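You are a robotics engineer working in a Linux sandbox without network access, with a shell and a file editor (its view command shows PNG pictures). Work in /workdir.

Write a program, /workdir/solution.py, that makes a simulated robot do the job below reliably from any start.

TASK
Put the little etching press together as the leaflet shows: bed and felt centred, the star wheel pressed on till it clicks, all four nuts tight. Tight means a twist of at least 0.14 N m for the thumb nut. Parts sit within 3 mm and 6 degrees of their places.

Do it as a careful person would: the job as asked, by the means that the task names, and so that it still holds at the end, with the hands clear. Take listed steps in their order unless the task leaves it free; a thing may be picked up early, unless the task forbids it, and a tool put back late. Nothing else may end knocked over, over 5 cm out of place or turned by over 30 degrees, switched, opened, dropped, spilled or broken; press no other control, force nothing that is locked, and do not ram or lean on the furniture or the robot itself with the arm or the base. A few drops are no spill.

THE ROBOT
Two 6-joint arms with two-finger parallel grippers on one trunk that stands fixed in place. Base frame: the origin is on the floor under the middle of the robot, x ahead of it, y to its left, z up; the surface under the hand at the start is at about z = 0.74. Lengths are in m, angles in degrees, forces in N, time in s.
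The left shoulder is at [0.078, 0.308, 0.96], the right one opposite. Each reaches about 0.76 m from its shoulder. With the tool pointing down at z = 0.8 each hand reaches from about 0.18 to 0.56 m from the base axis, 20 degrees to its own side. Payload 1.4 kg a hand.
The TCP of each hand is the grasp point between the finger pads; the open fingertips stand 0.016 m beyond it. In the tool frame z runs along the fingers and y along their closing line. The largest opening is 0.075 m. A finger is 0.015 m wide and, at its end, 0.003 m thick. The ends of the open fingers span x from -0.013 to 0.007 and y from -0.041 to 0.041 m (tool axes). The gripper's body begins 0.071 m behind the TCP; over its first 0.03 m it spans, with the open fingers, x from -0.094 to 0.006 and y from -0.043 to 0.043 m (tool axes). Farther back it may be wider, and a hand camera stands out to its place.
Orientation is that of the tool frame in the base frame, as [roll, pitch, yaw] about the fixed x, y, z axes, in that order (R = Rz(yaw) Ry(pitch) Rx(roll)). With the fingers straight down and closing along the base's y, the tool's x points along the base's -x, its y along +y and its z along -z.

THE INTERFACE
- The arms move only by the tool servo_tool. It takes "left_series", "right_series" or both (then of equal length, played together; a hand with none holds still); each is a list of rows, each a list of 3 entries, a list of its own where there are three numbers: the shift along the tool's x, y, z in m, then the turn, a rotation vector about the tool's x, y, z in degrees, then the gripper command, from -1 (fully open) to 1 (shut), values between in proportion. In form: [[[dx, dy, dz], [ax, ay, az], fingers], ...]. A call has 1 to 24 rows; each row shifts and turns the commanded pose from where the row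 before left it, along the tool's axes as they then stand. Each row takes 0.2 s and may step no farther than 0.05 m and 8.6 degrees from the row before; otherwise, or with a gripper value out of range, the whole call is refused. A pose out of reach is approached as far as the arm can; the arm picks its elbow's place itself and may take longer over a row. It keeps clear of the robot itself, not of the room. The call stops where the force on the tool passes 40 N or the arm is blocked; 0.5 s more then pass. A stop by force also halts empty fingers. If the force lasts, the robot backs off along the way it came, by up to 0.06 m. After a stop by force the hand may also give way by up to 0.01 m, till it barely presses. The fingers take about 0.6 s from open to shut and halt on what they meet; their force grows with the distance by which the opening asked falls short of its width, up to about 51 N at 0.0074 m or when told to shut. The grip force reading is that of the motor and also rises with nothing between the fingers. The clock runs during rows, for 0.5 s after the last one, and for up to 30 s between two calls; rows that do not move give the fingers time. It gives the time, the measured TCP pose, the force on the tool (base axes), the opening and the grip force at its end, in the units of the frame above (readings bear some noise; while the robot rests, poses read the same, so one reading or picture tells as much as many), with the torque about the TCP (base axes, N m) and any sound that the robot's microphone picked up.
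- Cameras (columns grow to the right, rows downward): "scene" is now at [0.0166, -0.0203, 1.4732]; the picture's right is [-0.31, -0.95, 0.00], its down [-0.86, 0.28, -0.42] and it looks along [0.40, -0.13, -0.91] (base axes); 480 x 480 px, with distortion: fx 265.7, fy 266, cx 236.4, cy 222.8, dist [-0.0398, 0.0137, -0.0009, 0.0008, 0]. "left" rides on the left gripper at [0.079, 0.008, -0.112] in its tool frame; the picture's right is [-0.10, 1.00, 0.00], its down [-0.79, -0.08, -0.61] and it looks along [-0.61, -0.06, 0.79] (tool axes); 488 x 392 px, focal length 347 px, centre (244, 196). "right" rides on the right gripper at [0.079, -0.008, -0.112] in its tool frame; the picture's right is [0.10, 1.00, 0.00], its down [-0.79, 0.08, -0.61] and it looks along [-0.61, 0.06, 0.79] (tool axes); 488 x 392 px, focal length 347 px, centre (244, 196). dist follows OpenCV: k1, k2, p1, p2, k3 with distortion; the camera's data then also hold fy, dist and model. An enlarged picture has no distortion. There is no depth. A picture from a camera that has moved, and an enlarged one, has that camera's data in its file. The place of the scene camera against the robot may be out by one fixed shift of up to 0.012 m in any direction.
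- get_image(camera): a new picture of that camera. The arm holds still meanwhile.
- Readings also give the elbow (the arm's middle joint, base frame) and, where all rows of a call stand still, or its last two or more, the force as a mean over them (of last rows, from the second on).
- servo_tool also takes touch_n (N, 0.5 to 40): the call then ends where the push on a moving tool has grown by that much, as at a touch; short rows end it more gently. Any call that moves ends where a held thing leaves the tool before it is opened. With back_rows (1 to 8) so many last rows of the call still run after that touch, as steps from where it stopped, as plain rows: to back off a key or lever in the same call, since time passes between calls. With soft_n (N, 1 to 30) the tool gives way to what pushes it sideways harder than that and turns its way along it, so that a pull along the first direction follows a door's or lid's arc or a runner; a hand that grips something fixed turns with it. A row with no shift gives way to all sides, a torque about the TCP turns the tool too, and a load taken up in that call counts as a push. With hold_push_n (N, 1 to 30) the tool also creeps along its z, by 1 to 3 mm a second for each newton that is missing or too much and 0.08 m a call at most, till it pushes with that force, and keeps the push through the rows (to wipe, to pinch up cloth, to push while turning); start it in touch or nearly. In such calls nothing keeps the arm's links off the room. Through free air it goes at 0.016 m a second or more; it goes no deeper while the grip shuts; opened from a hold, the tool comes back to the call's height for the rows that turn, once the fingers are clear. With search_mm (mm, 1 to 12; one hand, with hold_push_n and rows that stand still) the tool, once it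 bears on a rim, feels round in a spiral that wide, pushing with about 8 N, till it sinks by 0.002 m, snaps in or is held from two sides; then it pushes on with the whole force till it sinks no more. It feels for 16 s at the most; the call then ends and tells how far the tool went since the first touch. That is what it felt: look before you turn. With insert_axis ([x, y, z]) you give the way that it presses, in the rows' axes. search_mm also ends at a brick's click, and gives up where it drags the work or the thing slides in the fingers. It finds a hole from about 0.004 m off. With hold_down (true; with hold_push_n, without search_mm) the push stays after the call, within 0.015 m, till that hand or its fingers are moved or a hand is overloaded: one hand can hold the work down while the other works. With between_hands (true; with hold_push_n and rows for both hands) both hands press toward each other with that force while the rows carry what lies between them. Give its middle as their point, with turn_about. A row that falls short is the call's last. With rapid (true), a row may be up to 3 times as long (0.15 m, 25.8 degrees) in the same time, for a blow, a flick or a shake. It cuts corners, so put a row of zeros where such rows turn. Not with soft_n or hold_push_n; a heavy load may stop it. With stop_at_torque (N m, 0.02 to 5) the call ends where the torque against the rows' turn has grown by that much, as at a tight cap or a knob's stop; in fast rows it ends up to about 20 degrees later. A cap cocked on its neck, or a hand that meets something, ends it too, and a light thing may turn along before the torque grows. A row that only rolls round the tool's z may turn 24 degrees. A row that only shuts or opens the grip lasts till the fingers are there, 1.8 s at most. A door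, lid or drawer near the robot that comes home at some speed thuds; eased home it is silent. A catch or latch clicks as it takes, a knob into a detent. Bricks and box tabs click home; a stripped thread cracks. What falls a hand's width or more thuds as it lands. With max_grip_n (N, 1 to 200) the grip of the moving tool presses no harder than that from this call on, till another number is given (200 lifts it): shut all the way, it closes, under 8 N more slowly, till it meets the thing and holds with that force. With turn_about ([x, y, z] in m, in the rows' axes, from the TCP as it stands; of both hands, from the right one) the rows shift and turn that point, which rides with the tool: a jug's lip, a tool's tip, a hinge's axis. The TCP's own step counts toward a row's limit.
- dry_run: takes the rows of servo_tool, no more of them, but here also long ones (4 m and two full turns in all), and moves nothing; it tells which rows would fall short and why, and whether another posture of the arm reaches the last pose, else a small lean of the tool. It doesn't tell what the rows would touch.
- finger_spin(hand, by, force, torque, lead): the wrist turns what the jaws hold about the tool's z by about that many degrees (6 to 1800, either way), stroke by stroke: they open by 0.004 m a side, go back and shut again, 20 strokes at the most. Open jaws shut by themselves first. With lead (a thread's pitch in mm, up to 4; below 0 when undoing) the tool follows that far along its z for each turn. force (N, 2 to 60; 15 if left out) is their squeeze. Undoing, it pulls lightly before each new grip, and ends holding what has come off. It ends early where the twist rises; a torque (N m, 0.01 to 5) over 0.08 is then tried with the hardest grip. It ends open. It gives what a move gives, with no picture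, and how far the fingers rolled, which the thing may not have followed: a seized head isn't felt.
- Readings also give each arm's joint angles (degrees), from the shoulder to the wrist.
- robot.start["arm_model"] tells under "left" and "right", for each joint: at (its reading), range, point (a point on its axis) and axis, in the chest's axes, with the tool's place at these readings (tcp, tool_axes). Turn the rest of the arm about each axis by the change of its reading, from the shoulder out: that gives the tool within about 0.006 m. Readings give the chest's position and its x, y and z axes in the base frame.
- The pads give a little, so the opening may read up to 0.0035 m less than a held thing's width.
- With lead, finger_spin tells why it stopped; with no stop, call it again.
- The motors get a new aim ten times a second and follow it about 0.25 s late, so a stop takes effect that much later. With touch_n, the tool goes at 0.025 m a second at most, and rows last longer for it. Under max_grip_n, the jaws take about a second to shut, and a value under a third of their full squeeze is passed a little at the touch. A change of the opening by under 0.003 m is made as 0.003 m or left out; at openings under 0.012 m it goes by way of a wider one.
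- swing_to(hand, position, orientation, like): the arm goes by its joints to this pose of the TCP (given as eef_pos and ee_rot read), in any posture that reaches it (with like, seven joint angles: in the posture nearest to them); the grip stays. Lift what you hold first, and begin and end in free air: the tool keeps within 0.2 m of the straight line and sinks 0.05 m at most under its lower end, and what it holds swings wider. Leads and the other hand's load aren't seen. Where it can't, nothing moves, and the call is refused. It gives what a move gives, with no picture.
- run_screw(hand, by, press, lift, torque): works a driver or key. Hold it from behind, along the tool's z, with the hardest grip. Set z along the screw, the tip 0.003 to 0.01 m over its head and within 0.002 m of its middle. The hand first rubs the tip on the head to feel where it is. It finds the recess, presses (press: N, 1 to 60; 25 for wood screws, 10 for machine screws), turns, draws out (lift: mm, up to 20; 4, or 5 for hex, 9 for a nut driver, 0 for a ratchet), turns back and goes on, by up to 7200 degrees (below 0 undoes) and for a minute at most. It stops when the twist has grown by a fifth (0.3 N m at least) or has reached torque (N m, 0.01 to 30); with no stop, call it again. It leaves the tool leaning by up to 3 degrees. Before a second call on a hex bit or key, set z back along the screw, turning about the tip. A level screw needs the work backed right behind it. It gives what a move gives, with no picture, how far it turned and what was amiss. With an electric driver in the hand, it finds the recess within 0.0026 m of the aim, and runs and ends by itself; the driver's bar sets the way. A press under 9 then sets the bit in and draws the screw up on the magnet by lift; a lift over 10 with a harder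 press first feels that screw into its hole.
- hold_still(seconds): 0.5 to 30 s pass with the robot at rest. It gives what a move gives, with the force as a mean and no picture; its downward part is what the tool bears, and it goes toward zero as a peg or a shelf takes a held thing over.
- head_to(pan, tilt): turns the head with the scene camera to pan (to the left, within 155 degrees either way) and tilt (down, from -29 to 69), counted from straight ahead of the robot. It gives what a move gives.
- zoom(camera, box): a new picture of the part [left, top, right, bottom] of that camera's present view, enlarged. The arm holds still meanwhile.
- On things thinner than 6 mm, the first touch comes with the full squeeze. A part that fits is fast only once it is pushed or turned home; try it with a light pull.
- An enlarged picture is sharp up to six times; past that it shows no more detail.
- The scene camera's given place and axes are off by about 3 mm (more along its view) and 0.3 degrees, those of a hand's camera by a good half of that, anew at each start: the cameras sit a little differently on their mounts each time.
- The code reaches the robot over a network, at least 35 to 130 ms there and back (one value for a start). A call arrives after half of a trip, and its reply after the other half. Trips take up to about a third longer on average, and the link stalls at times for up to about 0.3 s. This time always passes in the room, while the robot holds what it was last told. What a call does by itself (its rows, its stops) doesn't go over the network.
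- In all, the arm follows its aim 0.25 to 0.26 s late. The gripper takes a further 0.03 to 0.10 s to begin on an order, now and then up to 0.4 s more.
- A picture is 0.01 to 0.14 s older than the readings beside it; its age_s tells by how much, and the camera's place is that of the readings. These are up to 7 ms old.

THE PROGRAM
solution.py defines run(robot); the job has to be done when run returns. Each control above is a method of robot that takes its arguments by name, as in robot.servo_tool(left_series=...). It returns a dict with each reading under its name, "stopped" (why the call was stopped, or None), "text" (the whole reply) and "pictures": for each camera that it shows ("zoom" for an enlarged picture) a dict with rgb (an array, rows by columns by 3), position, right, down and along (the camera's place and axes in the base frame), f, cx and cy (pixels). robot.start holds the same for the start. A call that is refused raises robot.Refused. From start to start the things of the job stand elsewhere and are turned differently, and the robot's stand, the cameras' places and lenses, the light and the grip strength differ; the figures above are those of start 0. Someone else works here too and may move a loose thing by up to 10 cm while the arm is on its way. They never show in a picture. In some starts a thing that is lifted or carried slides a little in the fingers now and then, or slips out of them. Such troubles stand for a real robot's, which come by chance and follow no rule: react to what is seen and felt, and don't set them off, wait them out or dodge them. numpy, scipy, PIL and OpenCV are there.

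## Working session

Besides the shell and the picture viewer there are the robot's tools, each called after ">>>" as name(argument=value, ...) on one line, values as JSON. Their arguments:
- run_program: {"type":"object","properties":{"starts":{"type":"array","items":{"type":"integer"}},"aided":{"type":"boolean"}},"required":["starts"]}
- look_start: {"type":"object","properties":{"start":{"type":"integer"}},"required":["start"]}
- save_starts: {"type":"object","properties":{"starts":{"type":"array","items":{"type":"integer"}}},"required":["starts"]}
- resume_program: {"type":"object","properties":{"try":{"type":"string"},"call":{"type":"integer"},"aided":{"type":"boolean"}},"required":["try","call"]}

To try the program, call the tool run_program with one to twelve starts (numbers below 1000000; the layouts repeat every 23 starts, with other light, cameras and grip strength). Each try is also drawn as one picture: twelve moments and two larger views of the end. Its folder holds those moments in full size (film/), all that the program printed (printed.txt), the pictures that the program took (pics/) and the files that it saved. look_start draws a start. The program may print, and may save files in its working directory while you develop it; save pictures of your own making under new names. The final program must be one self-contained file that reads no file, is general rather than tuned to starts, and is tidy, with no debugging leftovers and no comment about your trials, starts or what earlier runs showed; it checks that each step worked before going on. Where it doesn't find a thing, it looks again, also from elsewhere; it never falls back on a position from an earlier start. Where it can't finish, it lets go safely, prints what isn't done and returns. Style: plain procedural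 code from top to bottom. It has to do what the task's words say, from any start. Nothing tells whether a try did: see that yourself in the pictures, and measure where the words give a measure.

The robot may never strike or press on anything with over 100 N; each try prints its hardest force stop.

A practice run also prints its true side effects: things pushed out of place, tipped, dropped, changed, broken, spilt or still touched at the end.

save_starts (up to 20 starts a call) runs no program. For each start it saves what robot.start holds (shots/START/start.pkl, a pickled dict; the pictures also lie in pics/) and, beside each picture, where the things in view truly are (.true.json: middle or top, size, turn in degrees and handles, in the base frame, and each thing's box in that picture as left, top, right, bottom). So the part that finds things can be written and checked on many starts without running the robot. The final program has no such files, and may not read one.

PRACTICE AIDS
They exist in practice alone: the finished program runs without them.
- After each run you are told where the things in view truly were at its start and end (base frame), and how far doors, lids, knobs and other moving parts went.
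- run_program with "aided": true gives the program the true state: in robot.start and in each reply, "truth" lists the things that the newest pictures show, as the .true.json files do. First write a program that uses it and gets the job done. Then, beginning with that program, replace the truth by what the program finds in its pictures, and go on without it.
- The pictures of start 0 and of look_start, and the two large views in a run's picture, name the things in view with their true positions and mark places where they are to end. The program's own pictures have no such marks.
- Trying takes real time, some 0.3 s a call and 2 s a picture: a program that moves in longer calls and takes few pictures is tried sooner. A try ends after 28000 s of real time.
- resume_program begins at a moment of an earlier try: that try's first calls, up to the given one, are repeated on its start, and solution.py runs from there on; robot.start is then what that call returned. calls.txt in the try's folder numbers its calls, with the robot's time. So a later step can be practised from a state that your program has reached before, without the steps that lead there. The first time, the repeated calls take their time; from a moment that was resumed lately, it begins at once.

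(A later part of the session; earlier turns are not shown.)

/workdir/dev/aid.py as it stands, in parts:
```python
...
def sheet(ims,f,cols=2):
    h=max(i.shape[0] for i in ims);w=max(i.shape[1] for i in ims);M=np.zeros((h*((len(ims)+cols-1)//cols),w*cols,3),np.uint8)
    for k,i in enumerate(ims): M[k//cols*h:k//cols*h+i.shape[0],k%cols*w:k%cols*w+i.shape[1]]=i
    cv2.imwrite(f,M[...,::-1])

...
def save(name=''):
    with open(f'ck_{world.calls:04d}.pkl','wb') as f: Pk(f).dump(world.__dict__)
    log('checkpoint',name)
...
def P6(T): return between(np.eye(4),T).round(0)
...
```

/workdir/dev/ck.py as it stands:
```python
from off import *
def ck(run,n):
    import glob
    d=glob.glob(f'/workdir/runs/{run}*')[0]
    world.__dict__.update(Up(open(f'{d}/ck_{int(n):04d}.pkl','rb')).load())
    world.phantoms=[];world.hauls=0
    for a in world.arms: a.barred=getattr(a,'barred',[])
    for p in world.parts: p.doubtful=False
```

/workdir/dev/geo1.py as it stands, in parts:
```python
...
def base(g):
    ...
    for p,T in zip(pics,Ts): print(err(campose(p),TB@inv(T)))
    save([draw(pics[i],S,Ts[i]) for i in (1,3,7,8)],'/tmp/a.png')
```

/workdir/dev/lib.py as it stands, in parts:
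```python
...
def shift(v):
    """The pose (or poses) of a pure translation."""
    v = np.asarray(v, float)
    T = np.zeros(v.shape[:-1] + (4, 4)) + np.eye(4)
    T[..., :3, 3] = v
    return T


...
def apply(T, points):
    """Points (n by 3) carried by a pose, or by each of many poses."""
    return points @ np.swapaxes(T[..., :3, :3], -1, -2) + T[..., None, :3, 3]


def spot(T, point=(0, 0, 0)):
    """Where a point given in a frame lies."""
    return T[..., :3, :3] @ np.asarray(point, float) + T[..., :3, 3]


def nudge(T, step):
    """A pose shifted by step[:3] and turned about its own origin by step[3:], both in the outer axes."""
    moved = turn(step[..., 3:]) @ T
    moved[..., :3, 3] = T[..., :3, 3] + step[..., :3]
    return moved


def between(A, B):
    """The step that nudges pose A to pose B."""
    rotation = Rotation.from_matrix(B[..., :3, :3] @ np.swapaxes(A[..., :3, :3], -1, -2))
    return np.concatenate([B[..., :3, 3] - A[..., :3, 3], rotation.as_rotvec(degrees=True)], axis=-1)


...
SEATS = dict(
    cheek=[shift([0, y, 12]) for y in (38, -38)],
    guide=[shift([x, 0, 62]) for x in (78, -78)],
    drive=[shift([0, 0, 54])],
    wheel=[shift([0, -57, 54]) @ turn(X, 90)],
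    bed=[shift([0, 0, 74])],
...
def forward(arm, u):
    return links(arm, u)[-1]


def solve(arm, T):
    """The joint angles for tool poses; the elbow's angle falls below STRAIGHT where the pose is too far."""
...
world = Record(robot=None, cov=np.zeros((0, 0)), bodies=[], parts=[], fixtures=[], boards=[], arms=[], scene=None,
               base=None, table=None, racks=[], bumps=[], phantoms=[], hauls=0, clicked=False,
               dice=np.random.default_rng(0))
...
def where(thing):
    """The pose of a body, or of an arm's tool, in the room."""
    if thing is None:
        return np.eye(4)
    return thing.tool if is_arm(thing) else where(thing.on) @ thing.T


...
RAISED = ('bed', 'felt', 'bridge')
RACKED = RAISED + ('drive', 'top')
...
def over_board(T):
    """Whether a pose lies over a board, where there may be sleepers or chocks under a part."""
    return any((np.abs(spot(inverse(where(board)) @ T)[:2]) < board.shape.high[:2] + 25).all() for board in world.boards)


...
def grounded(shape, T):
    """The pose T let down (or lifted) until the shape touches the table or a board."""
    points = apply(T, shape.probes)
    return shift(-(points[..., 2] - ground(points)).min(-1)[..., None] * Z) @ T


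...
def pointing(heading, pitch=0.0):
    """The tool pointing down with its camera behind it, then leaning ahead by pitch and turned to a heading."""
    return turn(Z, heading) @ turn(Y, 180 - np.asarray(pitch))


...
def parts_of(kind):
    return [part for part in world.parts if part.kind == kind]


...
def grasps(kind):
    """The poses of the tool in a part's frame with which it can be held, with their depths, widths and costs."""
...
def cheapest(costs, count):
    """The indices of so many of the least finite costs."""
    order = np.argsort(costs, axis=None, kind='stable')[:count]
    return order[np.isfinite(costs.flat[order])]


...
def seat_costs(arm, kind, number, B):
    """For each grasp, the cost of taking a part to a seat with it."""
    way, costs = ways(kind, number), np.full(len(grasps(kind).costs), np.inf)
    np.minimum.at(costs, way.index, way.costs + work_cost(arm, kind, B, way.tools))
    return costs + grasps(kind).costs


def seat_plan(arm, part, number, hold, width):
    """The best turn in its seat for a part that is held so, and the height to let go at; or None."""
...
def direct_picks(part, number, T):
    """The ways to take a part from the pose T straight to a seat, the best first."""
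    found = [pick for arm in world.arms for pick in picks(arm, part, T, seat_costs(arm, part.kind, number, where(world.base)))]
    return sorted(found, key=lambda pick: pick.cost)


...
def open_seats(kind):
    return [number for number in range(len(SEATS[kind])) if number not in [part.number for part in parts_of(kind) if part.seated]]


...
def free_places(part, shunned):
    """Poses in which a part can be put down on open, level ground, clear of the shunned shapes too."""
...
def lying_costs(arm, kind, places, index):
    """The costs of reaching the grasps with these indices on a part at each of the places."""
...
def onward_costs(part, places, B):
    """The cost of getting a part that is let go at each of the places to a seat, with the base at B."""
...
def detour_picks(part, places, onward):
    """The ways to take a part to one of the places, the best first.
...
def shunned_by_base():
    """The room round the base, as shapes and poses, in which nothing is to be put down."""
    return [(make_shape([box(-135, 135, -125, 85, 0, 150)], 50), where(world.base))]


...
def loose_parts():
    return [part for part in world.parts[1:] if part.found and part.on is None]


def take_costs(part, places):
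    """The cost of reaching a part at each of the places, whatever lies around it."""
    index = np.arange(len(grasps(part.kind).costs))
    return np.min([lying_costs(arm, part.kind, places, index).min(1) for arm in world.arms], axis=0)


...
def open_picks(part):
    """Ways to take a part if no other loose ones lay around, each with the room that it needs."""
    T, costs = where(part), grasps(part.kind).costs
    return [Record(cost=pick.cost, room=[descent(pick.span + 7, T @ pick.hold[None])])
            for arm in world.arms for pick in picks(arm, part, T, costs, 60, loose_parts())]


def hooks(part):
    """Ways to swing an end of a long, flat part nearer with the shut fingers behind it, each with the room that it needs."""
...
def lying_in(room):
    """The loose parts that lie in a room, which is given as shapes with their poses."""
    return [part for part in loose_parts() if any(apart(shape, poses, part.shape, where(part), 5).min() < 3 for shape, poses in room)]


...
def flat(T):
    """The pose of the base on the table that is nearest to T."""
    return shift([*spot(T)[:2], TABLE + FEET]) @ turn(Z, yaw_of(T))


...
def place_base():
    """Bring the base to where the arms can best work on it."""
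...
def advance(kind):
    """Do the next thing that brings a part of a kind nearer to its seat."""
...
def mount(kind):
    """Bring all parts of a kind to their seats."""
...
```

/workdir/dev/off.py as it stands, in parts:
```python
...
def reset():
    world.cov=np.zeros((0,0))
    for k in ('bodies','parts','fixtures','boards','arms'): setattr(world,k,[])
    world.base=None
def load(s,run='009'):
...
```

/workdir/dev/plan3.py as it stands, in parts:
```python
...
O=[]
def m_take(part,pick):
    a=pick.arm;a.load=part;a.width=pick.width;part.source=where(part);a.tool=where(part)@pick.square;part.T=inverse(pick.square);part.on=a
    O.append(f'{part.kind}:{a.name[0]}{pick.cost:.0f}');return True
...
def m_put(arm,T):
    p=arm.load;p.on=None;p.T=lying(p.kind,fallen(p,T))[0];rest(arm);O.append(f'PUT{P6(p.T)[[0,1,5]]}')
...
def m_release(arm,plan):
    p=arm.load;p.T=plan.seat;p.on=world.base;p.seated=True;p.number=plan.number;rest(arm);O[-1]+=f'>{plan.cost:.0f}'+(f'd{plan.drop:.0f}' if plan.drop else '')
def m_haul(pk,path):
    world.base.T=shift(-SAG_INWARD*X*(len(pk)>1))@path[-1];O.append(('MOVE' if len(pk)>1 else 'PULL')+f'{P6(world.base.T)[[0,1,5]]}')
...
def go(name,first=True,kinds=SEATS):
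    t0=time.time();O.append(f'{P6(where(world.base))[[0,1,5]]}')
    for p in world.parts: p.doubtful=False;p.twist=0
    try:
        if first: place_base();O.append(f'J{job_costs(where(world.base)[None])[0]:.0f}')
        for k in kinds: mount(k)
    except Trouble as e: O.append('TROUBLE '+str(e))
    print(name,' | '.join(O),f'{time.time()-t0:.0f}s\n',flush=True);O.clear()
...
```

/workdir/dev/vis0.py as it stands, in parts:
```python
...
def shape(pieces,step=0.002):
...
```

```bash
cd /workdir/dev && cat > plan4.py <<'E'
import plan3
from plan3 import *
from ck import ck
CK={0:'039_start23:29',1:'038_start24:31',2:'034_start2:33',3:'040_start49:28',4:'034_start4:36',5:'034_start5:31',6:'034_start6:30',7:'037_start30:31',8:'034_start8:28',9:'034_start9:35',10:'038_start33:31',11:'039_start34:34',12:'033_start12:30',13:'040_start36:33',14:'040_start37:29',15:'034_start15:28',16:'040_start62:29',17:'033_start17:29',18:'037_start18:29',19:'040_start65:34',20:'040_start43:32',21:'037_start21:29',22:'037_start22:30',
 103:'038_start26:31',116:'038_start39:33',119:'038_start42:33',120:'037_start20:28',113:'033_start13:32'}
rng=np.random.default_rng(0);NOISE=[1]
def jig(T,mm,deg): return nudge(T,NOISE[0]*rng.normal(size=6)*[mm,mm,0,0,0,deg])
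def n_put(arm,T):
    m_put(arm,T);p=world.latest
    p.T=grounded(p.shape,jig(p.T,2,3)) if not over_board(p.T) else p.T
def n_take(part,pick): world.latest=part;return m_take(part,pick)
def n_haul(pk,path): m_haul(pk,path);world.base.T=flat(jig(world.base.T,3,1.5))
def n_release(arm,plan):
    p=arm.load;m_release(arm,plan);p.T=jig(p.T,.5,.3)
def n_draw(p,h):
    p.T=jig(p.T@nudge(np.eye(4),rng.uniform(.65,1)*between(np.eye(4),h.swing)),3,2);O.append(f'HOOK {p.kind} {h.arm.name[0]}{h.cost:.0f} {[q.kind for q in h.hinderers]} {P6(p.T)[[0,1,5]]}')
lib.put_down=n_put;lib.take=n_take;lib.haul=n_haul;lib.release=n_release;lib.draw_nearer=n_draw
def start(k,seed):
    global rng
    reset();ck(*CK[k].split(':'));world.hauls=0;world.clicked=False;world.bumps=[];rng=np.random.default_rng(seed*1000+k);NOISE[0]=int(seed>0)
    world.dice=np.random.default_rng(seed)
    if not hasattr(world,'racks') or not world.racks: world.racks=[(p.shape,where(p)) for p in world.parts if p.kind in RACKED]
    for a in world.arms:
        a.read=solve(a,shift([200,500*a.side,1010])@pointing(40*a.side,10));a.tool=forward(a,a.read)
    lost=[p.kind for p in world.parts if not p.found]
    if lost: O.append(f'LOST{lost}')
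    if seed>1:
        for p in world.parts[1:]:
            if p.found: p.T=jig(p.T,1,1)
if __name__=='__main__':
    for a in sys.argv[1:]:
        k,seed=map(int,a.split('/'));start(k,seed)
        go(a,True,[k for k in SEATS if all(p.found for p in parts_of(k))])
E
cat > all4.sh <<'E'
#!/bin/bash
# all4.sh seed
cd /workdir/dev
for k in 0 1 2 3 4 5 6 7 8 9 10 11 12 13 14 15 16 17 18 19 20 21 22 103 113 116 119 120; do echo $k/$1; done | OMP_NUM_THREADS=1 OPENBLAS_NUM_THREADS=1 xargs -n 7 -P 2 python3 plan4.py > /tmp/all_$1.txt 2>&1
E
chmod +x all4.sh; timeout 570 ./all4.sh 1; grep -v '^$' /tmp/all_1.txt | sed 's/  */ /g; s/\[ /[/g; s/\. / /g; s/\.\]/]/g' | cut -c1-520
```

```text
0/1 [375 -155 -4] | nut:r6 | PUT[372 -620 90] | MOVE[344 -70 0] | J90 | cheek:l1>1 | cheek:l2>1 | guide:r8>0 | guide:l7>0 | drive:r17>15d38 | wheel:r6>5 | bed:r14>3d2 | felt:r11>2d4 | top:r4>2d5 | block:r1>0 | block:l2>2d2 | bridge:l8>4 | bridge:l10>1 | nut:r5>2d6 | nut:r8>3d6 | nut:l5>2d6 | nut:l9>3d6 36s
7/1 [501 -118 96] | nut:r6 | PUT[432 -572 90] | MOVE[398 -40 -0] | J116 | cheek:l1>1 | cheek:l3>1 | guide:r14>1 | guide:l7>0 | drive:r17>14d34 | wheel:r6>5 | bed:r19>7 | felt:r12>8d4 | top:r4>2d5 | block:l2>1 | block:l13 | PUT[432 340 -69] | block:l8 | PUT[360 -224 -30] | block:r1>1 | bridge:l8>4 | bridge:l10>1 | nut:r7>3d6 | nut:l11>4d6 | nut:l5>2d6 | nut:l8>3d6 43s
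1/1 [467 -126 -164] | nut:r6 | PUT[408 -548 150] | MOVE[362 -70 -165] | J104 | cheek:l3>1 | cheek:l1>1 | guide:l6>0 | guide:l11>1 | drive:r20>18d38 | wheel:r19>12 | bed:r7>4 | felt:r12>4d4 | top:r4>2d5 | block:l3>2 | block:l2>2 | bridge:l10>5 | bridge:l7>5 | nut:r4>2d6 | nut:l5>3d6 | nut:r11>4d6 | nut:l6>3d6 10s
8/1 [532 -74 -10] | nut:r7 | PUT[444 -500 120] | MOVE[422 -30 -105] | J129 | cheek:l3>1 | cheek:l3>1 | guide:l10>1 | guide:l6>0 | drive:r17>14d38 | wheel:r32>22 | felt:r35 | PUT[420 -608 -90] | HOOK bed r24 [] [604 -293 55] | bed:r9>3d2 | felt:r20>4d4 | top:r4>2d5 | block:l3>2 | block:l2>1 | bridge:l10>7 | bridge:l13>5 | nut:r6>3d6 | nut:l8>3d6 | nut:l11>4d6 | nut:l5>2d6 12s
2/1 [558 6 55] | nut:l7 | PUT[420 508 0] | MOVE[452 50 15] | J104 | cheek:l3>1 | cheek:l3>1 | guide:l12>2 | guide:l5>0 | drive:r17>15d38 | wheel:r6>5 | felt:r34 | PUT[432 -560 -90] | HOOK bed r24 [] [625 -264 65] | bed:r10>3d2 | felt:r20>5d4 | top:r5>3d5 | block:l2>1 | block:l3>2d2 | bridge:l9>4 | bridge:l12>1 | nut:l7>4d6 | nut:l11>4d6 | nut:l5>2d6 | nut:l9>3d6 12s
9/1 [562 17 89] | PULL[543 63 89] | PULL[526 21 91] | nut:l7 | PUT[456 532 60] | MOVE[470 60 15] | J118 | cheek:l3>1 | cheek:l3>1 | guide:l12>2 | guide:l7>0 | drive:r17>15d38 | wheel:r6>5 | felt:r35 | PUT[492 -416 180] | HOOK bed r24 [] [637 -228 65] | bed:r11>1 | felt:r20>5d4 | top:r5>3d5 | block:l2>1 | block:l3>3d2 | bridge:l9>4 | bridge:l13>5 | nut:l7>3d6 | nut:l11>4d6 | nut:l5>2d6 | nut:r17>4d6 17s
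3/1 [513 107 -76] | nut:l6 | PUT[432 604 60] | MOVE[422 110 -75] | J127 | cheek:l3>1 | cheek:l3>1 | guide:l10>2 | guide:l7>0 | drive:r19>17d38 | wheel:r33 | PUT[456 -212 30] | wheel:l23>13 | felt:r34 | PUT[468 -452 60] | HOOK bed r24 [] [630 -150 70] | bed:r7>2 | felt:r20>5d4 | top:r5>3d5 | block:l2>1 | block:l6 | PUT[492 376 180] | block:l1>0 | bridge:l10>4 | bridge:l11>7 | nut:l6>4d6 | nut:l5>2d6 | nut:l12>6d6 | nut:l11 | PUT[492 400 165] | nut:l4>2d6 21s
4/1 [583 67 -132] | nut:l7 | PUT[480 544 30] | MOVE[422 70 -105] | J127 | cheek:l3>1 | TROUBLE no way to take the cheek 11s
5/1 [477 -119 30] | MOVE[356 -60 15] | J88 | cheek:l1>1 | cheek:l2>1 | guide:l11>1 | guide:l7>0 | drive:r17>14d34 | wheel:r6>5 | bed:r5>2 | felt:r9>9 | top:r4>2d5 | block:l2>1 | block:l2>1 | bridge:l8>4 | bridge:l9>4 | nut:l5>2d6 | nut:l11>4d6 | nut:l12>4d6 | nut:r12 | PUT[336 -440 135] | nut:r4>2d6 15s
10/1 [538 -54 -102] | MOVE[434 -50 -120] | J137 | cheek:l3>1 | cheek:l3>1 | guide:l10>1 | guide:l9>1 | drive:r17>14d34 | nut:r7 | PUT[480 -548 90] | wheel:r12>10 | felt:r35 | PUT[408 -584 -90] | HOOK bed r24 [] [617 -332 124] | bed:r9>3d2 | felt:r20>4d4 | top:r4>2d5 | block:l11>2d2 | block:l3>2 | bridge:l21 | PUT[420 424 60] | bridge:l20 | PUT[492 424 90] | bridge:l20 | PUT[492 424 90] | bridge:l20 | PUT[492 424 90] | bridge:l20 | PUT[492 424 90] | bridge:l20 | PUT[492 424 90] | bridge:l20 | PUT[492 424 90] | bridg
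6/1 [538 -68 -85] | nut:r7 | PUT[456 -596 120] | MOVE[422 -50 -105] | J136 | cheek:l3>1 | cheek:l3>1 | guide:l15>2 | guide:l6>0 | drive:r17>14d34 | wheel:r33>23 | felt:r35 | PUT[432 -500 0] | HOOK bed r24 [] [619 -331 128] | bed:r8>2 | felt:r20>5d4 | top:r3>2d5 | block:l7>4 | block:l2>1d2 | bridge:l13>8 | bridge:l11>1 | nut:r5>2d6 | nut:l8>3d6 | nut:l12>6d6 | nut:l10>3d6 14s
11/1 [542 42 73] | nut:l7 | PUT[444 592 150] | MOVE[446 100 15] | MOVE[446 100 15] | J98 | cheek:l3>1 | cheek:l3>1 | guide:l12>1 | guide:l7>0 | drive:r18>16d38 | wheel:r6>5 | felt:r34 | PUT[444 -428 180] | HOOK bed r23 [] [620 -216 68] | bed:r8>2 | felt:r20>4d4 | top:r5>3d5 | block:l1>0 | block:l2>1 | bridge:l8>7 | bridge:l25 | PUT[480 508 0] | bridge:l10>1 | nut:l5>2d6 | nut:l6>3d6 | nut:l5>2d6 | nut:l5>2d6 17s
12/1 [467 -112 -142] | MOVE[368 -70 -165] | J108 | cheek:l3>1 | cheek:l3>1 | guide:l5>0 | guide:l12>1 | drive:r25>23d38 | nut:l10 | PUT[336 472 0] | wheel:r19>19 | bed:r10>3 | felt:r12>4d4 | top:r4>2d5 | block:l3>2 | block:l2>1d2 | bridge:l10>5 | bridge:l9>4 | nut:l9>5d6 | nut:l6>3d6 | nut:l11>4d6 | nut:l8>3d6 12s
14/1 [571 -59 -155] | nut:r7 | PUT[456 -596 -60] | MOVE[422 -40 -105] | J128 | cheek:l3>1 | cheek:l3>1 | guide:l11>2 | guide:l8>0 | drive:r17>15d38 | wheel:r31>21 | felt:r34 | PUT[456 -512 0] | HOOK bed r24 [] [615 -314 120] | bed:r9>3d2 | felt:r20>5d4 | top:r4>2d5 | block:l4>3 | block:l2>1d2 | bridge:l10>5 | bridge:l10>1 | nut:r6>3d6 | nut:l8>3d6 | nut:l11>4d6 | nut:l6>3d6 39s
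13/1 [530 -53 -79] | nut:l7 | PUT[420 448 0] | MOVE[404 -10 -15] | J98 | cheek:l5>3 | cheek:l3>2 | guide:r15>1 | guide:l5>0 | drive:r17>17d30 | wheel:r9>8 | bed:r21>4d2 | felt:r13>3d4 | top:r4>2d5 | block:l2>1 | block:l2>1d2 | bridge:l8>4 | bridge:l29 | PUT[432 148 30] | bridge:l13>2 | nut:l7>3d6 | nut:l9>5d6 | nut:l5>2d6 | nut:l6>3d6 14s
15/1 [585 -8 -170] | PULL[498 14 -170] | nut:l8 | PUT[468 508 0] | MOVE[464 50 -75] | J131 | cheek:l3>1 | cheek:l3>1 | guide:l15>2 | guide:l6>0 | drive:r19>17d38 | wheel:r14>12 | felt:r34 | PUT[540 -428 -90] | HOOK bed r22 [] [631 -228 59] | bed:r12>1 | felt:r19>3d4 | top:r5>3d5 | block:l3>2d2 | block:l2>1d2 | bridge:l10>1 | bridge:l11>5 | nut:l10>4d6 | nut:l8>3d6 | nut:l8>3d6 | nut:l17 | PUT[480 484 -165] | nut:l5>3d6 18s
16/1 [551 49 7] | PULL[508 24 7] | J174 | cheek:l4>2 | cheek:l14>6 | guide:l30>16 | guide:l7>0 | drive:r18>15d38 | wheel:r8>6 | HOOK felt r26 [] [605 -286 58] | felt:r36 | PUT[480 -560 -90] | HOOK bed r31 [] [679 -258 53] | bed:r11>1 | felt:r20>5d4 | top:r5>3d5 | block:l2>1d2 | block:l4>2 | bridge:l20>4 | TROUBLE no way to take the bridge 11s
21/1 [509 -56 -99] | nut:r7 | PUT[504 -500 150] | MOVE[416 -20 -165] | J121 | cheek:l3>1 | cheek:l1>1 | guide:l7>0 | guide:l13>1 | drive:r32>20d38 | wheel:r21>11 | felt:r34 | PUT[372 -596 -90] | HOOK bed r22 [] [593 -329 113] | bed:r9>3d2 | felt:r20>5d4 | top:r4>2d5 | block:l4>1 | block:l2>1 | bridge:l9>7 | bridge:l23 | PUT[432 520 120] | bridge:l11>1 | nut:r5>2d6 | nut:l5>2d6 | nut:l11>4d6 | nut:l8>3d6 36s
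17/1 [490 -169 -0] | MOVE[404 -30 -0] | J111 | cheek:l2>1 | cheek:l3>1 | guide:r15>2 | guide:l7>1 | drive:r17>17d30 | wheel:r7>5 | felt:r16 | PUT[396 -500 -30] | HOOK bed r23 [] [589 -375 108] | bed:r9>2 | felt:r12>8 | top:r4>2d5 | block:l2>1 | block:l3>1 | bridge:l9>5 | bridge:l10>1 | nut:l8>3d6 | nut:r11>4d6 | nut:l6>3d6 | nut:l20 | PUT[384 124 -30] | nut:r7>3d6 12s
22/1 [409 -155 6] | nut:l7 | PUT[456 412 0] | MOVE[404 -30 -0] | J101 | cheek:l1>1 | cheek:l3>1 | guide:r12>1 | guide:l7>0 | drive:r17>15d38 | wheel:r6>5 | felt:r34 | PUT[396 -560 0] | HOOK bed r24 [] [582 -366 113] | bed:r10>5 | felt:r21>5d4 | top:r4>2d5 | block:l2>1 | block:l2>2d2 | bridge:l8>4 | bridge:l10>1 | nut:l7>3d6 | nut:r8>3d6 | nut:l5>2d6 | nut:l8>3d6 12s
18/1 [534 87 -179] | nut:l7 | PUT[408 484 60] | PULL[451 121 -179] | MOVE[440 70 -105] | J102 | cheek:l3>1 | cheek:l3>1 | guide:l8>0 | guide:l7>0 | drive:r17>14d34 | wheel:r21>11 | felt:r34 | PUT[468 -524 -150] | HOOK bed r23 [] [620 -207 66] | bed:r9>3d2 | felt:r20>4d4 | top:r5>3d5 | block:l3>2 | block:l1>0 | bridge:l11>6 | bridge:l7>6 | nut:l7>3d6 | nut:l5>2d6 | nut:l8>3d6 | nut:l5>2d6 13s
103/1 [511 107 -75] | nut:l6 | PUT[444 616 -120] | MOVE[422 110 -75] | J128 | cheek:l3>1 | cheek:l3>1 | guide:l10>1 | guide:l5>0 | drive:r19>17d38 | wheel:r41 | PUT[492 -524 30] | wheel:r41 | PUT[492 -524 30] | wheel:r41 | PUT[492 -524 30] | wheel:r41 | PUT[492 -524 30] | wheel:r41 | PUT[492 -524 30] | wheel:r41 | PUT[492 -524 30] | wheel:r41 | PUT[492 -524 30] | wheel:r41 | PUT[492 -524 30] | wheel:r41 | PUT[492 -524 30] | wheel:r41 | PUT[492 -524 30] | TROUBLE no headway with the wheel 14s
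19/1 [517 108 -102] | nut:l6 | PUT[444 604 -120] | MOVE[428 130 -105] | J107 | cheek:l3>1 | cheek:l3>1 | guide:l3>0 | guide:l7>0 | drive:r19>17d38 | wheel:r25>15 | felt:r39 | PUT[540 -416 60] | HOOK bed r24 [] [621 -131 61] | bed:r8>2 | felt:r20>4d4 | top:r5>3d5 | block:l1>0 | block:l2>1 | bridge:l9>5 | bridge:l10>4 | nut:l5>3d6 | nut:l4>2d6 | nut:l5>2d6 | nut:l4>2d6 11s
113/1 [534 -56 -80] | nut:l7 | PUT[384 496 0] | MOVE[410 0 15] | J94 | cheek:l1>1 | cheek:l2>1 | guide:l14>1 | guide:l7>0 | drive:r17>15d38 | wheel:r6>5 | bed:r37 | PUT[444 -608 -120] | bed:r17>1 | felt:r14>4d4 | top:r4>2d5 | block:l2>1 | block:l3>2d2 | bridge:l8>4 | bridge:l10>2 | nut:l5>3d6 | nut:l11>4d6 | nut:l5>2d6 | nut:l8>3d6 11s
20/1 [529 -64 -128] | MOVE[446 -40 -105] | J128 | nut:r11 | PUT[456 -596 60] | cheek:l3>2 | cheek:l3>1 | guide:l15>2 | guide:l7>1 | drive:r17>15d38 | wheel:r13>11 | felt:r35 | PUT[456 -500 0] | HOOK bed r24 [] [625 -336 123] | bed:r10>3d2 | felt:r20>4d4 | top:r4>2d5 | block:l4>3 | block:l2>1d2 | bridge:l12>4 | bridge:l10>7 | nut:r7>3d6 | nut:l5>4d6 | nut:l12>5d6 | nut:l15 | PUT[432 208 -15] | nut:l8>3d6 15s
116/1 [552 46 7] | PULL[509 21 7] | J178 | cheek:l4>2 | cheek:l15>6 | guide:l40>24d3 | guide:l8>0 | drive:r18>16d34 | wheel:r8>7 | HOOK felt r26 [] [612 -291 67] | felt:r36 | PUT[456 -464 90] | HOOK bed r31 [] [682 -265 49] | bed:r15>1 | felt:r20>4d4 | top:r5>3d5 | block:l2>2d2 | block:l5>2 | bridge:l20>5 | TROUBLE no way to take the bridge 11s
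119/1 [514 104 -102] | nut:l6 | PUT[420 556 90] | MOVE[422 120 -75] | J103 | cheek:l3>1 | cheek:l3>1 | guide:l8>1 | guide:l7>0 | drive:l19>15d38 | wheel:l40 | PUT[492 352 60] | wheel:l23>13 | felt:r38 | PUT[480 -452 60] | HOOK bed r24 [] [614 -138 69] | bed:r9>2 | felt:r21>5d4 | top:r5>4d5 | block:l2>1 | block:l2>1 | bridge:l9>4 | bridge:l11>6 | nut:l5>3d6 | nut:l5>3d6 | nut:l5>2d6 | nut:l4>2d6 11s
120/1 [530 -62 -128] | nut:r7 | PUT[480 -560 30] | MOVE[422 -40 -105] | J129 | cheek:l3>1 | cheek:l3>1 | guide:l13>1 | guide:l7>0 | drive:r17>15d38 | wheel:r33>23 | felt:r34 | PUT[396 -584 -90] | HOOK bed r24 [] [626 -328 122] | bed:r9>3d2 | felt:r20>5d4 | top:r4>2d5 | block:l3>2 | block:l2>1 | bridge:l9>5 | bridge:l10>5 | nut:r5>3d6 | nut:l8>3d6 | nut:l14>4d6 | nut:l13 | PUT[432 172 -45] | nut:l6>3d6 17s
```

```bash
cd /workdir/dev && cat > t11.py <<'E'
from plan4 import *
import plan3
k,seed,stop,nth=int(sys.argv[1]),int(sys.argv[2]),sys.argv[3],int(sys.argv[4])
start(k,seed);place_base()
ks=list(SEATS)
for kind in ks[:ks.index(stop)]: mount(kind)
while len(SEATS[stop])-len(open_seats(stop))<nth: advance(stop)
print(' | '.join(O));O.clear()
world.calls=0;os.makedirs('/workdir/runs/900_start%d'%k,exist_ok=True);os.chdir('/workdir/runs/900_start%d'%k);save()
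B=where(world.base);print('base',P6(B))
for p in loose_parts(): print('  ',p.kind,P6(where(p)))
n=open_seats(stop)[0]
for arm in world.arms:
    c=seat_costs(arm,stop,n,B);print(n,arm.name,np.isfinite(c).sum(),np.sort(c)[:8].round())
for g in [p for p in loose_parts() if p.kind==stop]:
    print(stop,P6(where(g)),'take',take_costs(g,where(g)[None]),'direct',[(c.arm.name,round(c.cost),P6(c.hold),seat_plan(c.arm,g,n,c.square,c.width) is not None) for c in direct_picks(g,n,where(g))[:6]])
    pl=open_picks(g);print('  open',len(pl),[(round(p.cost),[q.kind for q in lying_in(p.room) if q is not g]) for p in pl[:8]])
    places=free_places(g,shunned_by_base());onward=onward_costs(g,places,B);print('  places',len(places),np.sort(onward)[:5].round(),[P6(places[i]) for i in cheapest(onward,2)])
    d=detour_picks(g,places,onward);print('  detour',len(d),[(p.arm.name,round(p.cost),round(p.own),P6(p.hold)) for p in d[:3]])
    if stop in RAISED: print('  hooks',[(round(h.cost),[q.kind for q in lying_in(h.room) if q is not g]) for h in sorted(hooks(g),key=lambda h:h.cost)[:5]])
E
(python3 t11.py 4 1 cheek 1 > /tmp/a1.txt 2>&1; python3 t11.py 10 1 bridge 0 > /tmp/a2.txt 2>&1) & (python3 t11.py 16 1 bridge 1 > /tmp/a3.txt 2>&1; python3 t11.py 103 1 wheel 0 > /tmp/a4.txt 2>&1); wait; cat /tmp/a[1-4].txt | sed 's/  */ /g; s/\[ /[/g; s/\. / /g; s/\.\]/]/g; s/array//g' | cut -c1-600
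```

```text
nut:l7 | PUT[480 544 30] | MOVE[422 70 -105] | cheek:l3>1
[0 t69] checkpoint 
base [422 69 744 -0 -0 -107]
 cheek [654 267 861 -126 -128 -0]
 bed [657 -200 762 0 -0 89]
 bridge [575 267 761 0 -0 91]
 bridge [576 378 758 0 0 91]
 felt [575 -229 760 -0 -1 90]
 guide [499 285 756 -2 2 91]
 guide [500 240 758 -2 1 94]
 drive [487 -119 764 0 -0 -90]
 top [486 -181 764 -0 0 89]
 wheel [446 -285 749 -0 0 18]
 block [457 381 762 1 -4 99]
 block [517 430 763 -0 -0 151]
 nut [425 431 756 -0 -0 26]
 nut [431 266 756 -0 -0 23]
 nut [417 349 756 0 -0 0]
 nut [480 544 747 0 0 34]
1 left 130 [0 0 1 1 1 1 2 2]
1 right 57 [2 2 3 3 3 3 3 3]
cheek [654 267 861 -126 -128 -0] take [inf] direct []
 open 0 []
 places 194 [1 1 1 1 1] [([432., 616., 740., 0., 0., 60]), ([432., 616., 740., 0., 0., 90])]
 detour 0 []
MOVE[434 -50 -120] | cheek:l3>1 | cheek:l3>1 | guide:l10>1 | guide:l9>1 | drive:r17>14d34 | nut:r7 | PUT[480 -548 90] | wheel:r12>10 | felt:r35 | PUT[408 -584 -90] | HOOK bed r24 [] [617 -332 124] | bed:r9>3d2 | felt:r20>4d4 | top:r4>2d5 | block:l11>2d2 | block:l3>2
[0 t64] checkpoint 
base [429 -48 744 -0 -0 -122]
 bridge [572 160 761 -0 -0 90]
 bridge [541 301 761 78 52 52]
 nut [448 227 756 -0 0 8]
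 nut [397 332 756 -0 0 -3]
 nut [483 -548 747 0 0 91]
 nut [371 178 752 58 -75 -58]
0 left 0 [inf inf inf inf inf inf inf inf]
0 right 42 [8 8 8 9 9 9 10 10]
bridge [572 160 761 -0 -0 90] take [0.77] direct []
 open 66 [(2, []), (2, []), (2, []), (2, []), (3, []), (3, []), (3, []), (3, [])]
 places 786 [10 10 10 10 10] [([420., -620., 745., -0., -0., -150]), ([420., -488., 745., -0., -0., -150])]
 detour 20 [('left', 21, 1, ([1., 0., 14., -0., -170., -0])), ('left', 21, 1, ([1., -0., 14., -0., -170., -0])), ('left', 22, 1, ([3., 0., 17., -0., -170., -0]))]
 hooks [(18, []), (19, []), (20, []), (20, []), (20, [])]
bridge [541 301 761 78 52 52] take [0.04] direct []
 open 71 [(1, []), (1, []), (1, []), (1, []), (2, []), (2, []), (2, []), (2, [])]
 places 794 [10 10 10 10 10] [([432., -620., 745., -0., -0., -150]), ([408., -512., 745., -0., -0., -150])]
 detour 15 [('left', 25, 0, ([-1., 16., 0., -0., -127., 127])), ('left', 25, 0, ([-1., 16., 0., -0., 127., -127])), ('left', 26, 0, ([1., 19., 0., -0., 127., -127]))]
 hooks []
PULL[508 24 7] | cheek:l4>2 | cheek:l14>6 | guide:l30>16 | guide:l7>0 | drive:r18>15d38 | wheel:r8>6 | HOOK felt r26 [] [605 -286 58] | felt:r36 | PUT[480 -560 -90] | HOOK bed r31 [] [679 -258 53] | bed:r11>1 | felt:r20>5d4 | top:r5>3d5 | block:l2>1d2 | block:l4>2 | bridge:l20>4
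[0 t51] checkpoint 
base [505 27 744 0 0 6]
 bridge [611 334 757 -29 -33 91]
 nut [470 180 756 -0 0 -1]
 nut [471 297 756 -0 0 23]
 nut [434 228 750 15 -26 4]
 nut [428 342 752 62 -71 -53]
1 left 19 [9 10 11 11 11 11 11 11]
1 right 25 [8 9 10 10 11 11 11 11]
bridge [611 334 757 -29 -33 91] take [10.51] direct []
 open 0 []
 places 678 [14 14 14 14 14] [([504., -524., 745., -0., -0., -150]), ([504., -524., 745., 0., 0., -30])]
 detour 0 []
 hooks []
nut:l6 | PUT[444 616 -120] | MOVE[422 110 -75] | cheek:l3>1 | cheek:l3>1 | guide:l10>1 | guide:l5>0 | drive:r19>17d38
[0 t61] checkpoint 
base [423 111 744 0 0 -75]
 bed [648 -153 762 -0 0 89]
 bridge [574 315 762 0 -0 91]
 bridge [576 427 758 -0 -0 90]
 felt [566 -181 760 -0 0 89]
 top [476 -133 764 0 -0 89]
 wheel [455 -220 749 -0 0 44]
 block [506 431 763 -0 -0 159]
 block [358 410 752 62 -79 -79]
 nut [377 497 752 34 -97 -85]
 nut [464 452 756 0 -0 0]
 nut [447 614 747 -0 -0 -119]
 nut [472 496 752 -24 -70 -132]
0 left 28 [13 13 13 13 14 14 15 15]
0 right 0 [inf inf inf inf inf inf inf inf]
wheel [455 -220 749 -0 0 44] take [0] direct []
 open 84 [(6, []), (6, []), (7, []), (7, []), (7, []), (7, []), (7, []), (7, [])]
 places 152 [32 32 32 32 32] [([480., 340., 749., 0., 0., 0]), ([480., 340., 749., 0., 0., 30])]
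 detour 36 [('right', 41, 0, ([-3., 3., 33., 62., 149., -11])), ('right', 41, 0, ([-3., 3., 33., 62., 149., -11])), ('right', 41, 0, ([-3., -3., 33., -62., 149., 11]))]
```

```bash
cd /workdir && cat src/20*.py src/30*.py
```

```text
# ---------------------------------------------------------------- the parts

TABLE = 740.0
BOARD = 9.0
SLEEPER = 8.0
FEET = 4.0
ROD_TOP = 151.0
SIGNS = (1, -1)
ROLLERS = ('guide', 'top', 'drive')
LAYERS = ('bed', 'felt')
RODS = [(28 * sx, 38 * sy) for sx in SIGNS for sy in SIGNS]


def base_pieces():
    """Origin under the middle of the plate, which stands on feet; the red mark is on the side of -y."""
    pieces = [box(-104.5, 104.5, -50.2, 50.2, 0, 12), box(-30, 30, -52, -50.2, 2.5, 10.5)]
    pieces += [dict(corners=box(-98, 98, -46, 46, -FEET, 0)['corners'])]
    pieces += [rod([x, y, 12], [x, y, ROD_TOP - 0.5], 2.73) for x, y in RODS]
    for x, y in itertools.product((78, -78), (35, -35)):
        pieces.append(box(x - 8.5, x + 8.5, y - 4.9, y + 4.9, 12, 58.5))
        for s in SIGNS:
            prong = [(x + s * 3.5, 58.5), (x + s * 8.5, 58.5), (x + s * 8.5, 68), (x + s * 5.5, 68), (x + s * 3.5, 65)]
            pieces.append(prism(prong, y - 4.9, y + 4.9, axis=1))
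    return pieces


def cheek_pieces():
    pieces = [box(-6.5, 6.5, -8, 8, 0, 35)]
    for s in SIGNS:
        column = [(s * 6.5, 0), (s * 39, 0), (s * 39, 112), (s * 8.5, 112), (s * 6.5, 109)]
        pieces += [prism(column, -8, 8, axis=1), ring([s * 28, 0, 112], Z, 3.4), ring([s * 28, 0, 0], Z, 3.4)]
    return pieces


def roller_pieces(*lengths):
    return [rod([0, a, 0], [0, b, 0], radius) for a, b, radius in lengths]


def wheel_pieces():
    """Origin at the mouth of the hub's hole."""
    pieces = [rod([0, 0, 0], [0, 0, 32], 11)]
    for d in (X, Y, -X, -Y):
        pieces += [rod(10.7 * d + 16 * Z, 41 * d + 16 * Z, 3), ball(46 * d + 16 * Z, 6)]
    return pieces


def block_pieces():
    return [box(-6, 6, -8, 8, -14, 14), box(-10, 10, 8.7, 11.5, -4, 14), box(-10, 10, -11.5, -8.7, -4, 14)]


def bridge_pieces():
    return [box(-39, 39, -8, 8, -5, 5)] + [ring([x, 0, z], Z, 3.4) for x in (28, -28) for z in (5, -5)]


def nut_pieces():
    """A twelve-sided head over a round collar."""
    corners = [(12 * np.cos(a), 12 * np.sin(a)) for a in np.arange(12) * 30 * RAD]
    head = prism(corners, -3, 7)
    head.update(lines=head['lines'][:24], rods=[(-3 * Z, 7 * Z, 11.85)])
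    return [head, rod(-7 * Z, -3 * Z, 7), ring([0, 0, 7], Z, 3.1), ring([0, 0, -7], Z, 3.1)]


SHAPES = dict(
    base=make_shape(base_pieces(), 2),
    cheek=make_shape(cheek_pieces(), 1.5),
    guide=make_shape(roller_pieces((-29, 29, 7), (-41, -29, 3), (29, 41, 3))),
    drive=make_shape(roller_pieces((-29, 29, 15), (-58, -29, 6), (29, 47, 6), (-70, -58, 4))),
    wheel=make_shape(wheel_pieces()),
    bed=make_shape([box(-100, 100, -28, 28, -5, 5)], 1.5),
    felt=make_shape([box(-70, 70, -27, 27, -2.5, 2.5)], 1.5),
    top=make_shape(roller_pieces((-29, 29, 15), (-47, -29, 6), (29, 47, 6))),
    block=make_shape(block_pieces(), 0.7),
    bridge=make_shape(bridge_pieces()),
    nut=make_shape(nut_pieces(), 0.7))

SWEPT_WHEEL = make_shape([rod([0, 0, 0], [0, 0, 32], 11), rod([0, 0, 10], [0, 0, 22], 53)], 20)
PLATE = [box(-105, 105, -52, 52, -3, 70), box(-42, 42, -52, 52, 0, 156)]
FOOTPRINTS = [make_shape(PLATE, 50), make_shape(PLATE + [box(-22, 22, -82, -52, 1, 105), box(-53, 53, -90, -52, 12, 95)], 50)]

# The places of the parts in the frame of the base.
SEATS = dict(
    cheek=[shift([0, y, 12]) for y in (38, -38)],
    guide=[shift([x, 0, 62]) for x in (78, -78)],
    drive=[shift([0, 0, 54])],
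    wheel=[shift([0, -57, 54]) @ turn(X, 90)],
    bed=[shift([0, 0, 74])],
    felt=[shift([0, 0, 81.5])],
    top=[shift([0, 0, 99])],
    block=[shift([0, y, 119]) for y in (38, -38)],
    bridge=[shift([0, y, 138]) for y in (38, -38)],
    nut=[shift([x, y, 150]) for x, y in RODS])

# Height of a finger along the tool's z, its extent in x there and its thickness.
FINGER = [(16, -5, 7, 3), (6, -14, 7.4, 5.5), (-12, -27, 8, 10.5), (-30, -42, 9, 17), (-44, -60, 9.5, 22),
          (-55, -94, 10, 30), (-68, -94, 10, 30)]
# The corners of the gripper that come nearest to the ground as it leans.
BULGES = [(-94, 48, -55), (19, 50, -68), (107, 26, -115)]
WIDEST = 75.0
PINCH = np.array([-2, 0, 8.])


@functools.cache
def gripper_shape(opening, with_camera=True):
    """The gripper in the tool's frame, for an opening in whole mm."""
    pieces = [box(-94, 19, -50, 50, -88, -68), box(-88, -68, -15, 15, -109, -88),
              rod([-44, 0, -88], [-44, 0, -200], 31)]
    if with_camera:
        pieces += [box(-13, 80, -14, 14, -128, -108), box(72, 107, -26, 26, -141, -115)]
    for s in SIGNS:
        inner = s * opening / 2
        slices = [[(x0, inner, z), (x1, inner, z), (x1, inner + s * t, z), (x0, inner + s * t, z)]
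                  for z, x0, x1, t in FINGER]
        pieces += [loft(a, b) for a, b in zip(slices, slices[1:])]
    return make_shape(pieces, 20)


# ---------------------------------------------------------------- the arms' geometry

SHOULDER = np.array([60, 300, 960.])
UPPER_ARM, FOREARM, WRIST, HAND = 264, np.array([-60, 0, 245.]), 74, np.array([44, 0, 166.2])
STRAIGHT = np.arctan2(-FOREARM[0], FOREARM[2]) / RAD
LOWEST = np.array([-100, -88, STRAIGHT, -88, -88, -118])
HIGHEST = np.array([100, 118, 170, 88, 88, 118])
JOINT_AXES = np.array([Z, Y, Y, Y, X, Z])

# The torque (N m) of each joint's motor for each degree by which the joint trails its aim.
STIFFNESS = np.array([4.5, 5, 5, 0.18, 0.18, 0.18])


def links(arm, u):
    """The frames of the six joints and of the tool for joint angles u."""
    offsets = [SHOULDER * [1, arm.side, 1], 20 * X, UPPER_ARM * Z, FOREARM, WRIST * Z, 0 * Z]
    T, frames = np.eye(4), []
    for j, offset in enumerate(offsets):
        T = T @ shift(offset) @ turn(JOINT_AXES[j], u[..., j])
        frames.append(T)
    return frames + [T @ shift(HAND)]


def forward(arm, u):
    return links(arm, u)[-1]


def solve(arm, T):
    """The joint angles for tool poses; the elbow's angle falls below STRAIGHT where the pose is too far."""
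    w = spot(T, -HAND) - SHOULDER * [1, arm.side, 1]
    heading = np.arctan2(w[..., 1], w[..., 0]) / RAD
    M = turn(Z, -heading) @ T
    pitch = np.arctan2(M[..., 0, 2], M[..., 2, 2])
    out = np.hypot(w[..., 0], w[..., 1]) - 20 - WRIST * np.sin(pitch)
    up = w[..., 2] - WRIST * np.cos(pitch)
    forearm = norm(FOREARM)
    cosine = (out ** 2 + up ** 2 - UPPER_ARM ** 2 - forearm ** 2) / (2 * UPPER_ARM * forearm)
    bend = np.arccos(np.clip(cosine, -1, 1))
    shoulder = (np.arctan2(out, up) - np.arctan2(forearm * np.sin(bend), UPPER_ARM + forearm * np.cos(bend))) / RAD
    elbow = STRAIGHT + bend / RAD - 100 * np.maximum(cosine - 1, 0)
    return np.stack([heading, shoulder, elbow, (pitch / RAD - shoulder - elbow + 180) % 360 - 180,
                     np.arcsin(np.clip(-M[..., 1, 2], -1, 1)) / RAD, np.arctan2(M[..., 1, 0], M[..., 1, 1]) / RAD], -1)


def gravity_load(arm, u):
    """Roughly the torque (N m) that the arm's own weight puts on each joint."""
    frames = links(arm, u)
    at = [spot(T) for T in frames]
    weights = [(1, 12, (at[1] + at[2]) / 2), (2, 9, (at[2] + at[3]) / 2), (3, 4.5, spot(frames[3], [-40, 0, 52])),
               (4, 4, at[4]), (5, 6.5, spot(frames[6], [-44, 0, -90]))]
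    torques = [sum((np.cross(centre - at[j], -weight * Z) * (frames[j][..., :3, :3] @ JOINT_AXES[j])).sum(-1)
                   for link, weight, centre in weights if link >= j) for j in range(6)]
    return np.stack(torques, -1) / 1000


LIMBS = [(1, make_shape([rod([0, 0, -60], [0, 0, UPPER_ARM + 30], 48)], 50)),
         (2, make_shape([rod([-50, 0, -20], FOREARM + 30 * Z, 48)], 50)),
         (3, make_shape([rod([-25, 0, -30], [-25, 0, WRIST + 25], 52)], 50))]


def limbs(arm, u):
    """The shapes of the upper arm, forearm and wrist, with their poses."""
    frames = links(arm, u)
    return [(shape, frames[j]) for j, shape in LIMBS]
```

```bash
cd /workdir/dev && cat > t12.py <<'E'
from plan4 import *
from ck import ck
def plot(part,places,cols,f):
    img=np.full((500,1400,3),255,np.uint8)
    px=lambda p:(int(700-p[1]),int(720-p[0]))
    def poly(shape,T,c,w=1):
        q=apply(T,shape.corners)[:,:2];h=ConvexHull(q).vertices;cv2.polylines(img,[np.array([px(p) for p in q[h]])],True,c,w)
    for b in world.boards: poly(b.shape,b.T,(150,150,0))
    for b in world.fixtures: poly(b.shape,b.T,(0,0,0))
    for s,T in world.racks: poly(s,T,(200,200,200))
    for s,T in shunned_by_base(): poly(s,T,(255,200,200))
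    for p in world.parts:
        if p.found: poly(p.shape,where(p),(255,0,0) if p is part else (0,0,255))
    cv2.polylines(img,[np.array([px(p) for p in world.rim])],True,(0,160,0),1)
    seen={}
    for T,*c in zip(places,*cols):
        k=px(spot(T,(part.shape.low+part.shape.high)/2));k=(k[0]//6*6,k[1]//6*6);seen[k]=np.minimum(seen.get(k,np.inf),c)
    for k,c in seen.items(): cv2.putText(img,'/'.join('x' if v>99 else f'{v:.0f}' for v in c),(k[0]-20,k[1]),0,.33,(0,0,0),1)
    return img
ims=[]
for k,kind in ((10,'bridge'),(103,'wheel')):
    reset();ck(f'900_start{k}',0);B=where(world.base)
    g=[p for p in loose_parts() if p.kind==kind][0]
    places=free_places(g,shunned_by_base());onward=onward_costs(g,places,B)
    idx=np.arange(len(grasps(kind).costs))
    ims.append(plot(g,places,[onward]+[lying_costs(a,kind,places,idx).min(1) for a in world.arms],''))
sheet(ims,'/tmp/a.png',1)
E
python3 t12.py; python3 - <<'E'
import json,glob
for f in glob.glob('/workdir/shots/16/pics/*.true.json'):
    d=json.load(open(f))
    for t in (d if isinstance(d,list) else d.get('things',d)):
        if 'bridge' in t['name']: print(t)
E
grep -h -n "bridge" /workdir/runs/038_start39/printed.txt | grep -v see | head
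```

```text
{'name': 'bridge bar', 'centre': [0.606, 0.331, 0.758], 'size': [0.078, 0.016, 0.01], 'yaw': -85.0, 'tilt': 34, 'foot_top_z': [0.749, 0.766], 'box': [118, 199, 141, 206]}
{'name': 'bridge bar', 'centre': [0.625, 0.21, 0.762], 'size': [0.078, 0.016, 0.01], 'yaw': -90.0, 'tilt': 0, 'foot_top_z': [0.757, 0.767], 'box': [154, 192, 177, 199]}
{'name': 'bridge bar', 'centre': [0.606, 0.331, 0.758], 'size': [0.078, 0.016, 0.01], 'yaw': -85.0, 'tilt': 34, 'foot_top_z': [0.749, 0.766]}
{'name': 'bridge bar', 'centre': [0.625, 0.21, 0.762], 'size': [0.078, 0.016, 0.01], 'yaw': -90.0, 'tilt': 0, 'foot_top_z': [0.757, 0.767], 'box': [457, 268, 473, 279]}
{'name': 'bridge bar', 'centre': [0.606, 0.331, 0.758], 'size': [0.078, 0.016, 0.01], 'yaw': -85.0, 'tilt': 34, 'foot_top_z': [0.749, 0.766], 'box': [159, 301, 189, 319]}
{'name': 'bridge bar', 'centre': [0.625, 0.21, 0.762], 'size': [0.078, 0.016, 0.01], 'yaw': -90.0, 'tilt': 0, 'foot_top_z': [0.757, 0.767]}
5:[17 t6] register bridge q0.85 [622. 207. 758.  -0.  -0.  90.] 
6:[17 t6] register bridge q0.82 [597. 325. 762. -30. -31.  91.] 
189:[149 t290] grip bridge left True cost 26.1 open 16.5 hold [ -1.   3.  14.   0. 178. -25.] lean 16 
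198:[160 t303] set_aside True bridge [636. 206. 758.   0.  -1.  90.] 
201:[160 t303] set_aside False bridge [636. 206. 758.   0.  -1.  90.] 
221:[180 t342] set_aside False bridge [636. 206. 758.   0.  -1.  90.] 
977:Not done: a bed is not in its place; a felt is not in its place; a top is not in its place; a block is not in its place; a bridge is not in its place; a nut is not in its place; a nut is not tight; a nut is not tight; a nut is not tight; a nut is not tight
```

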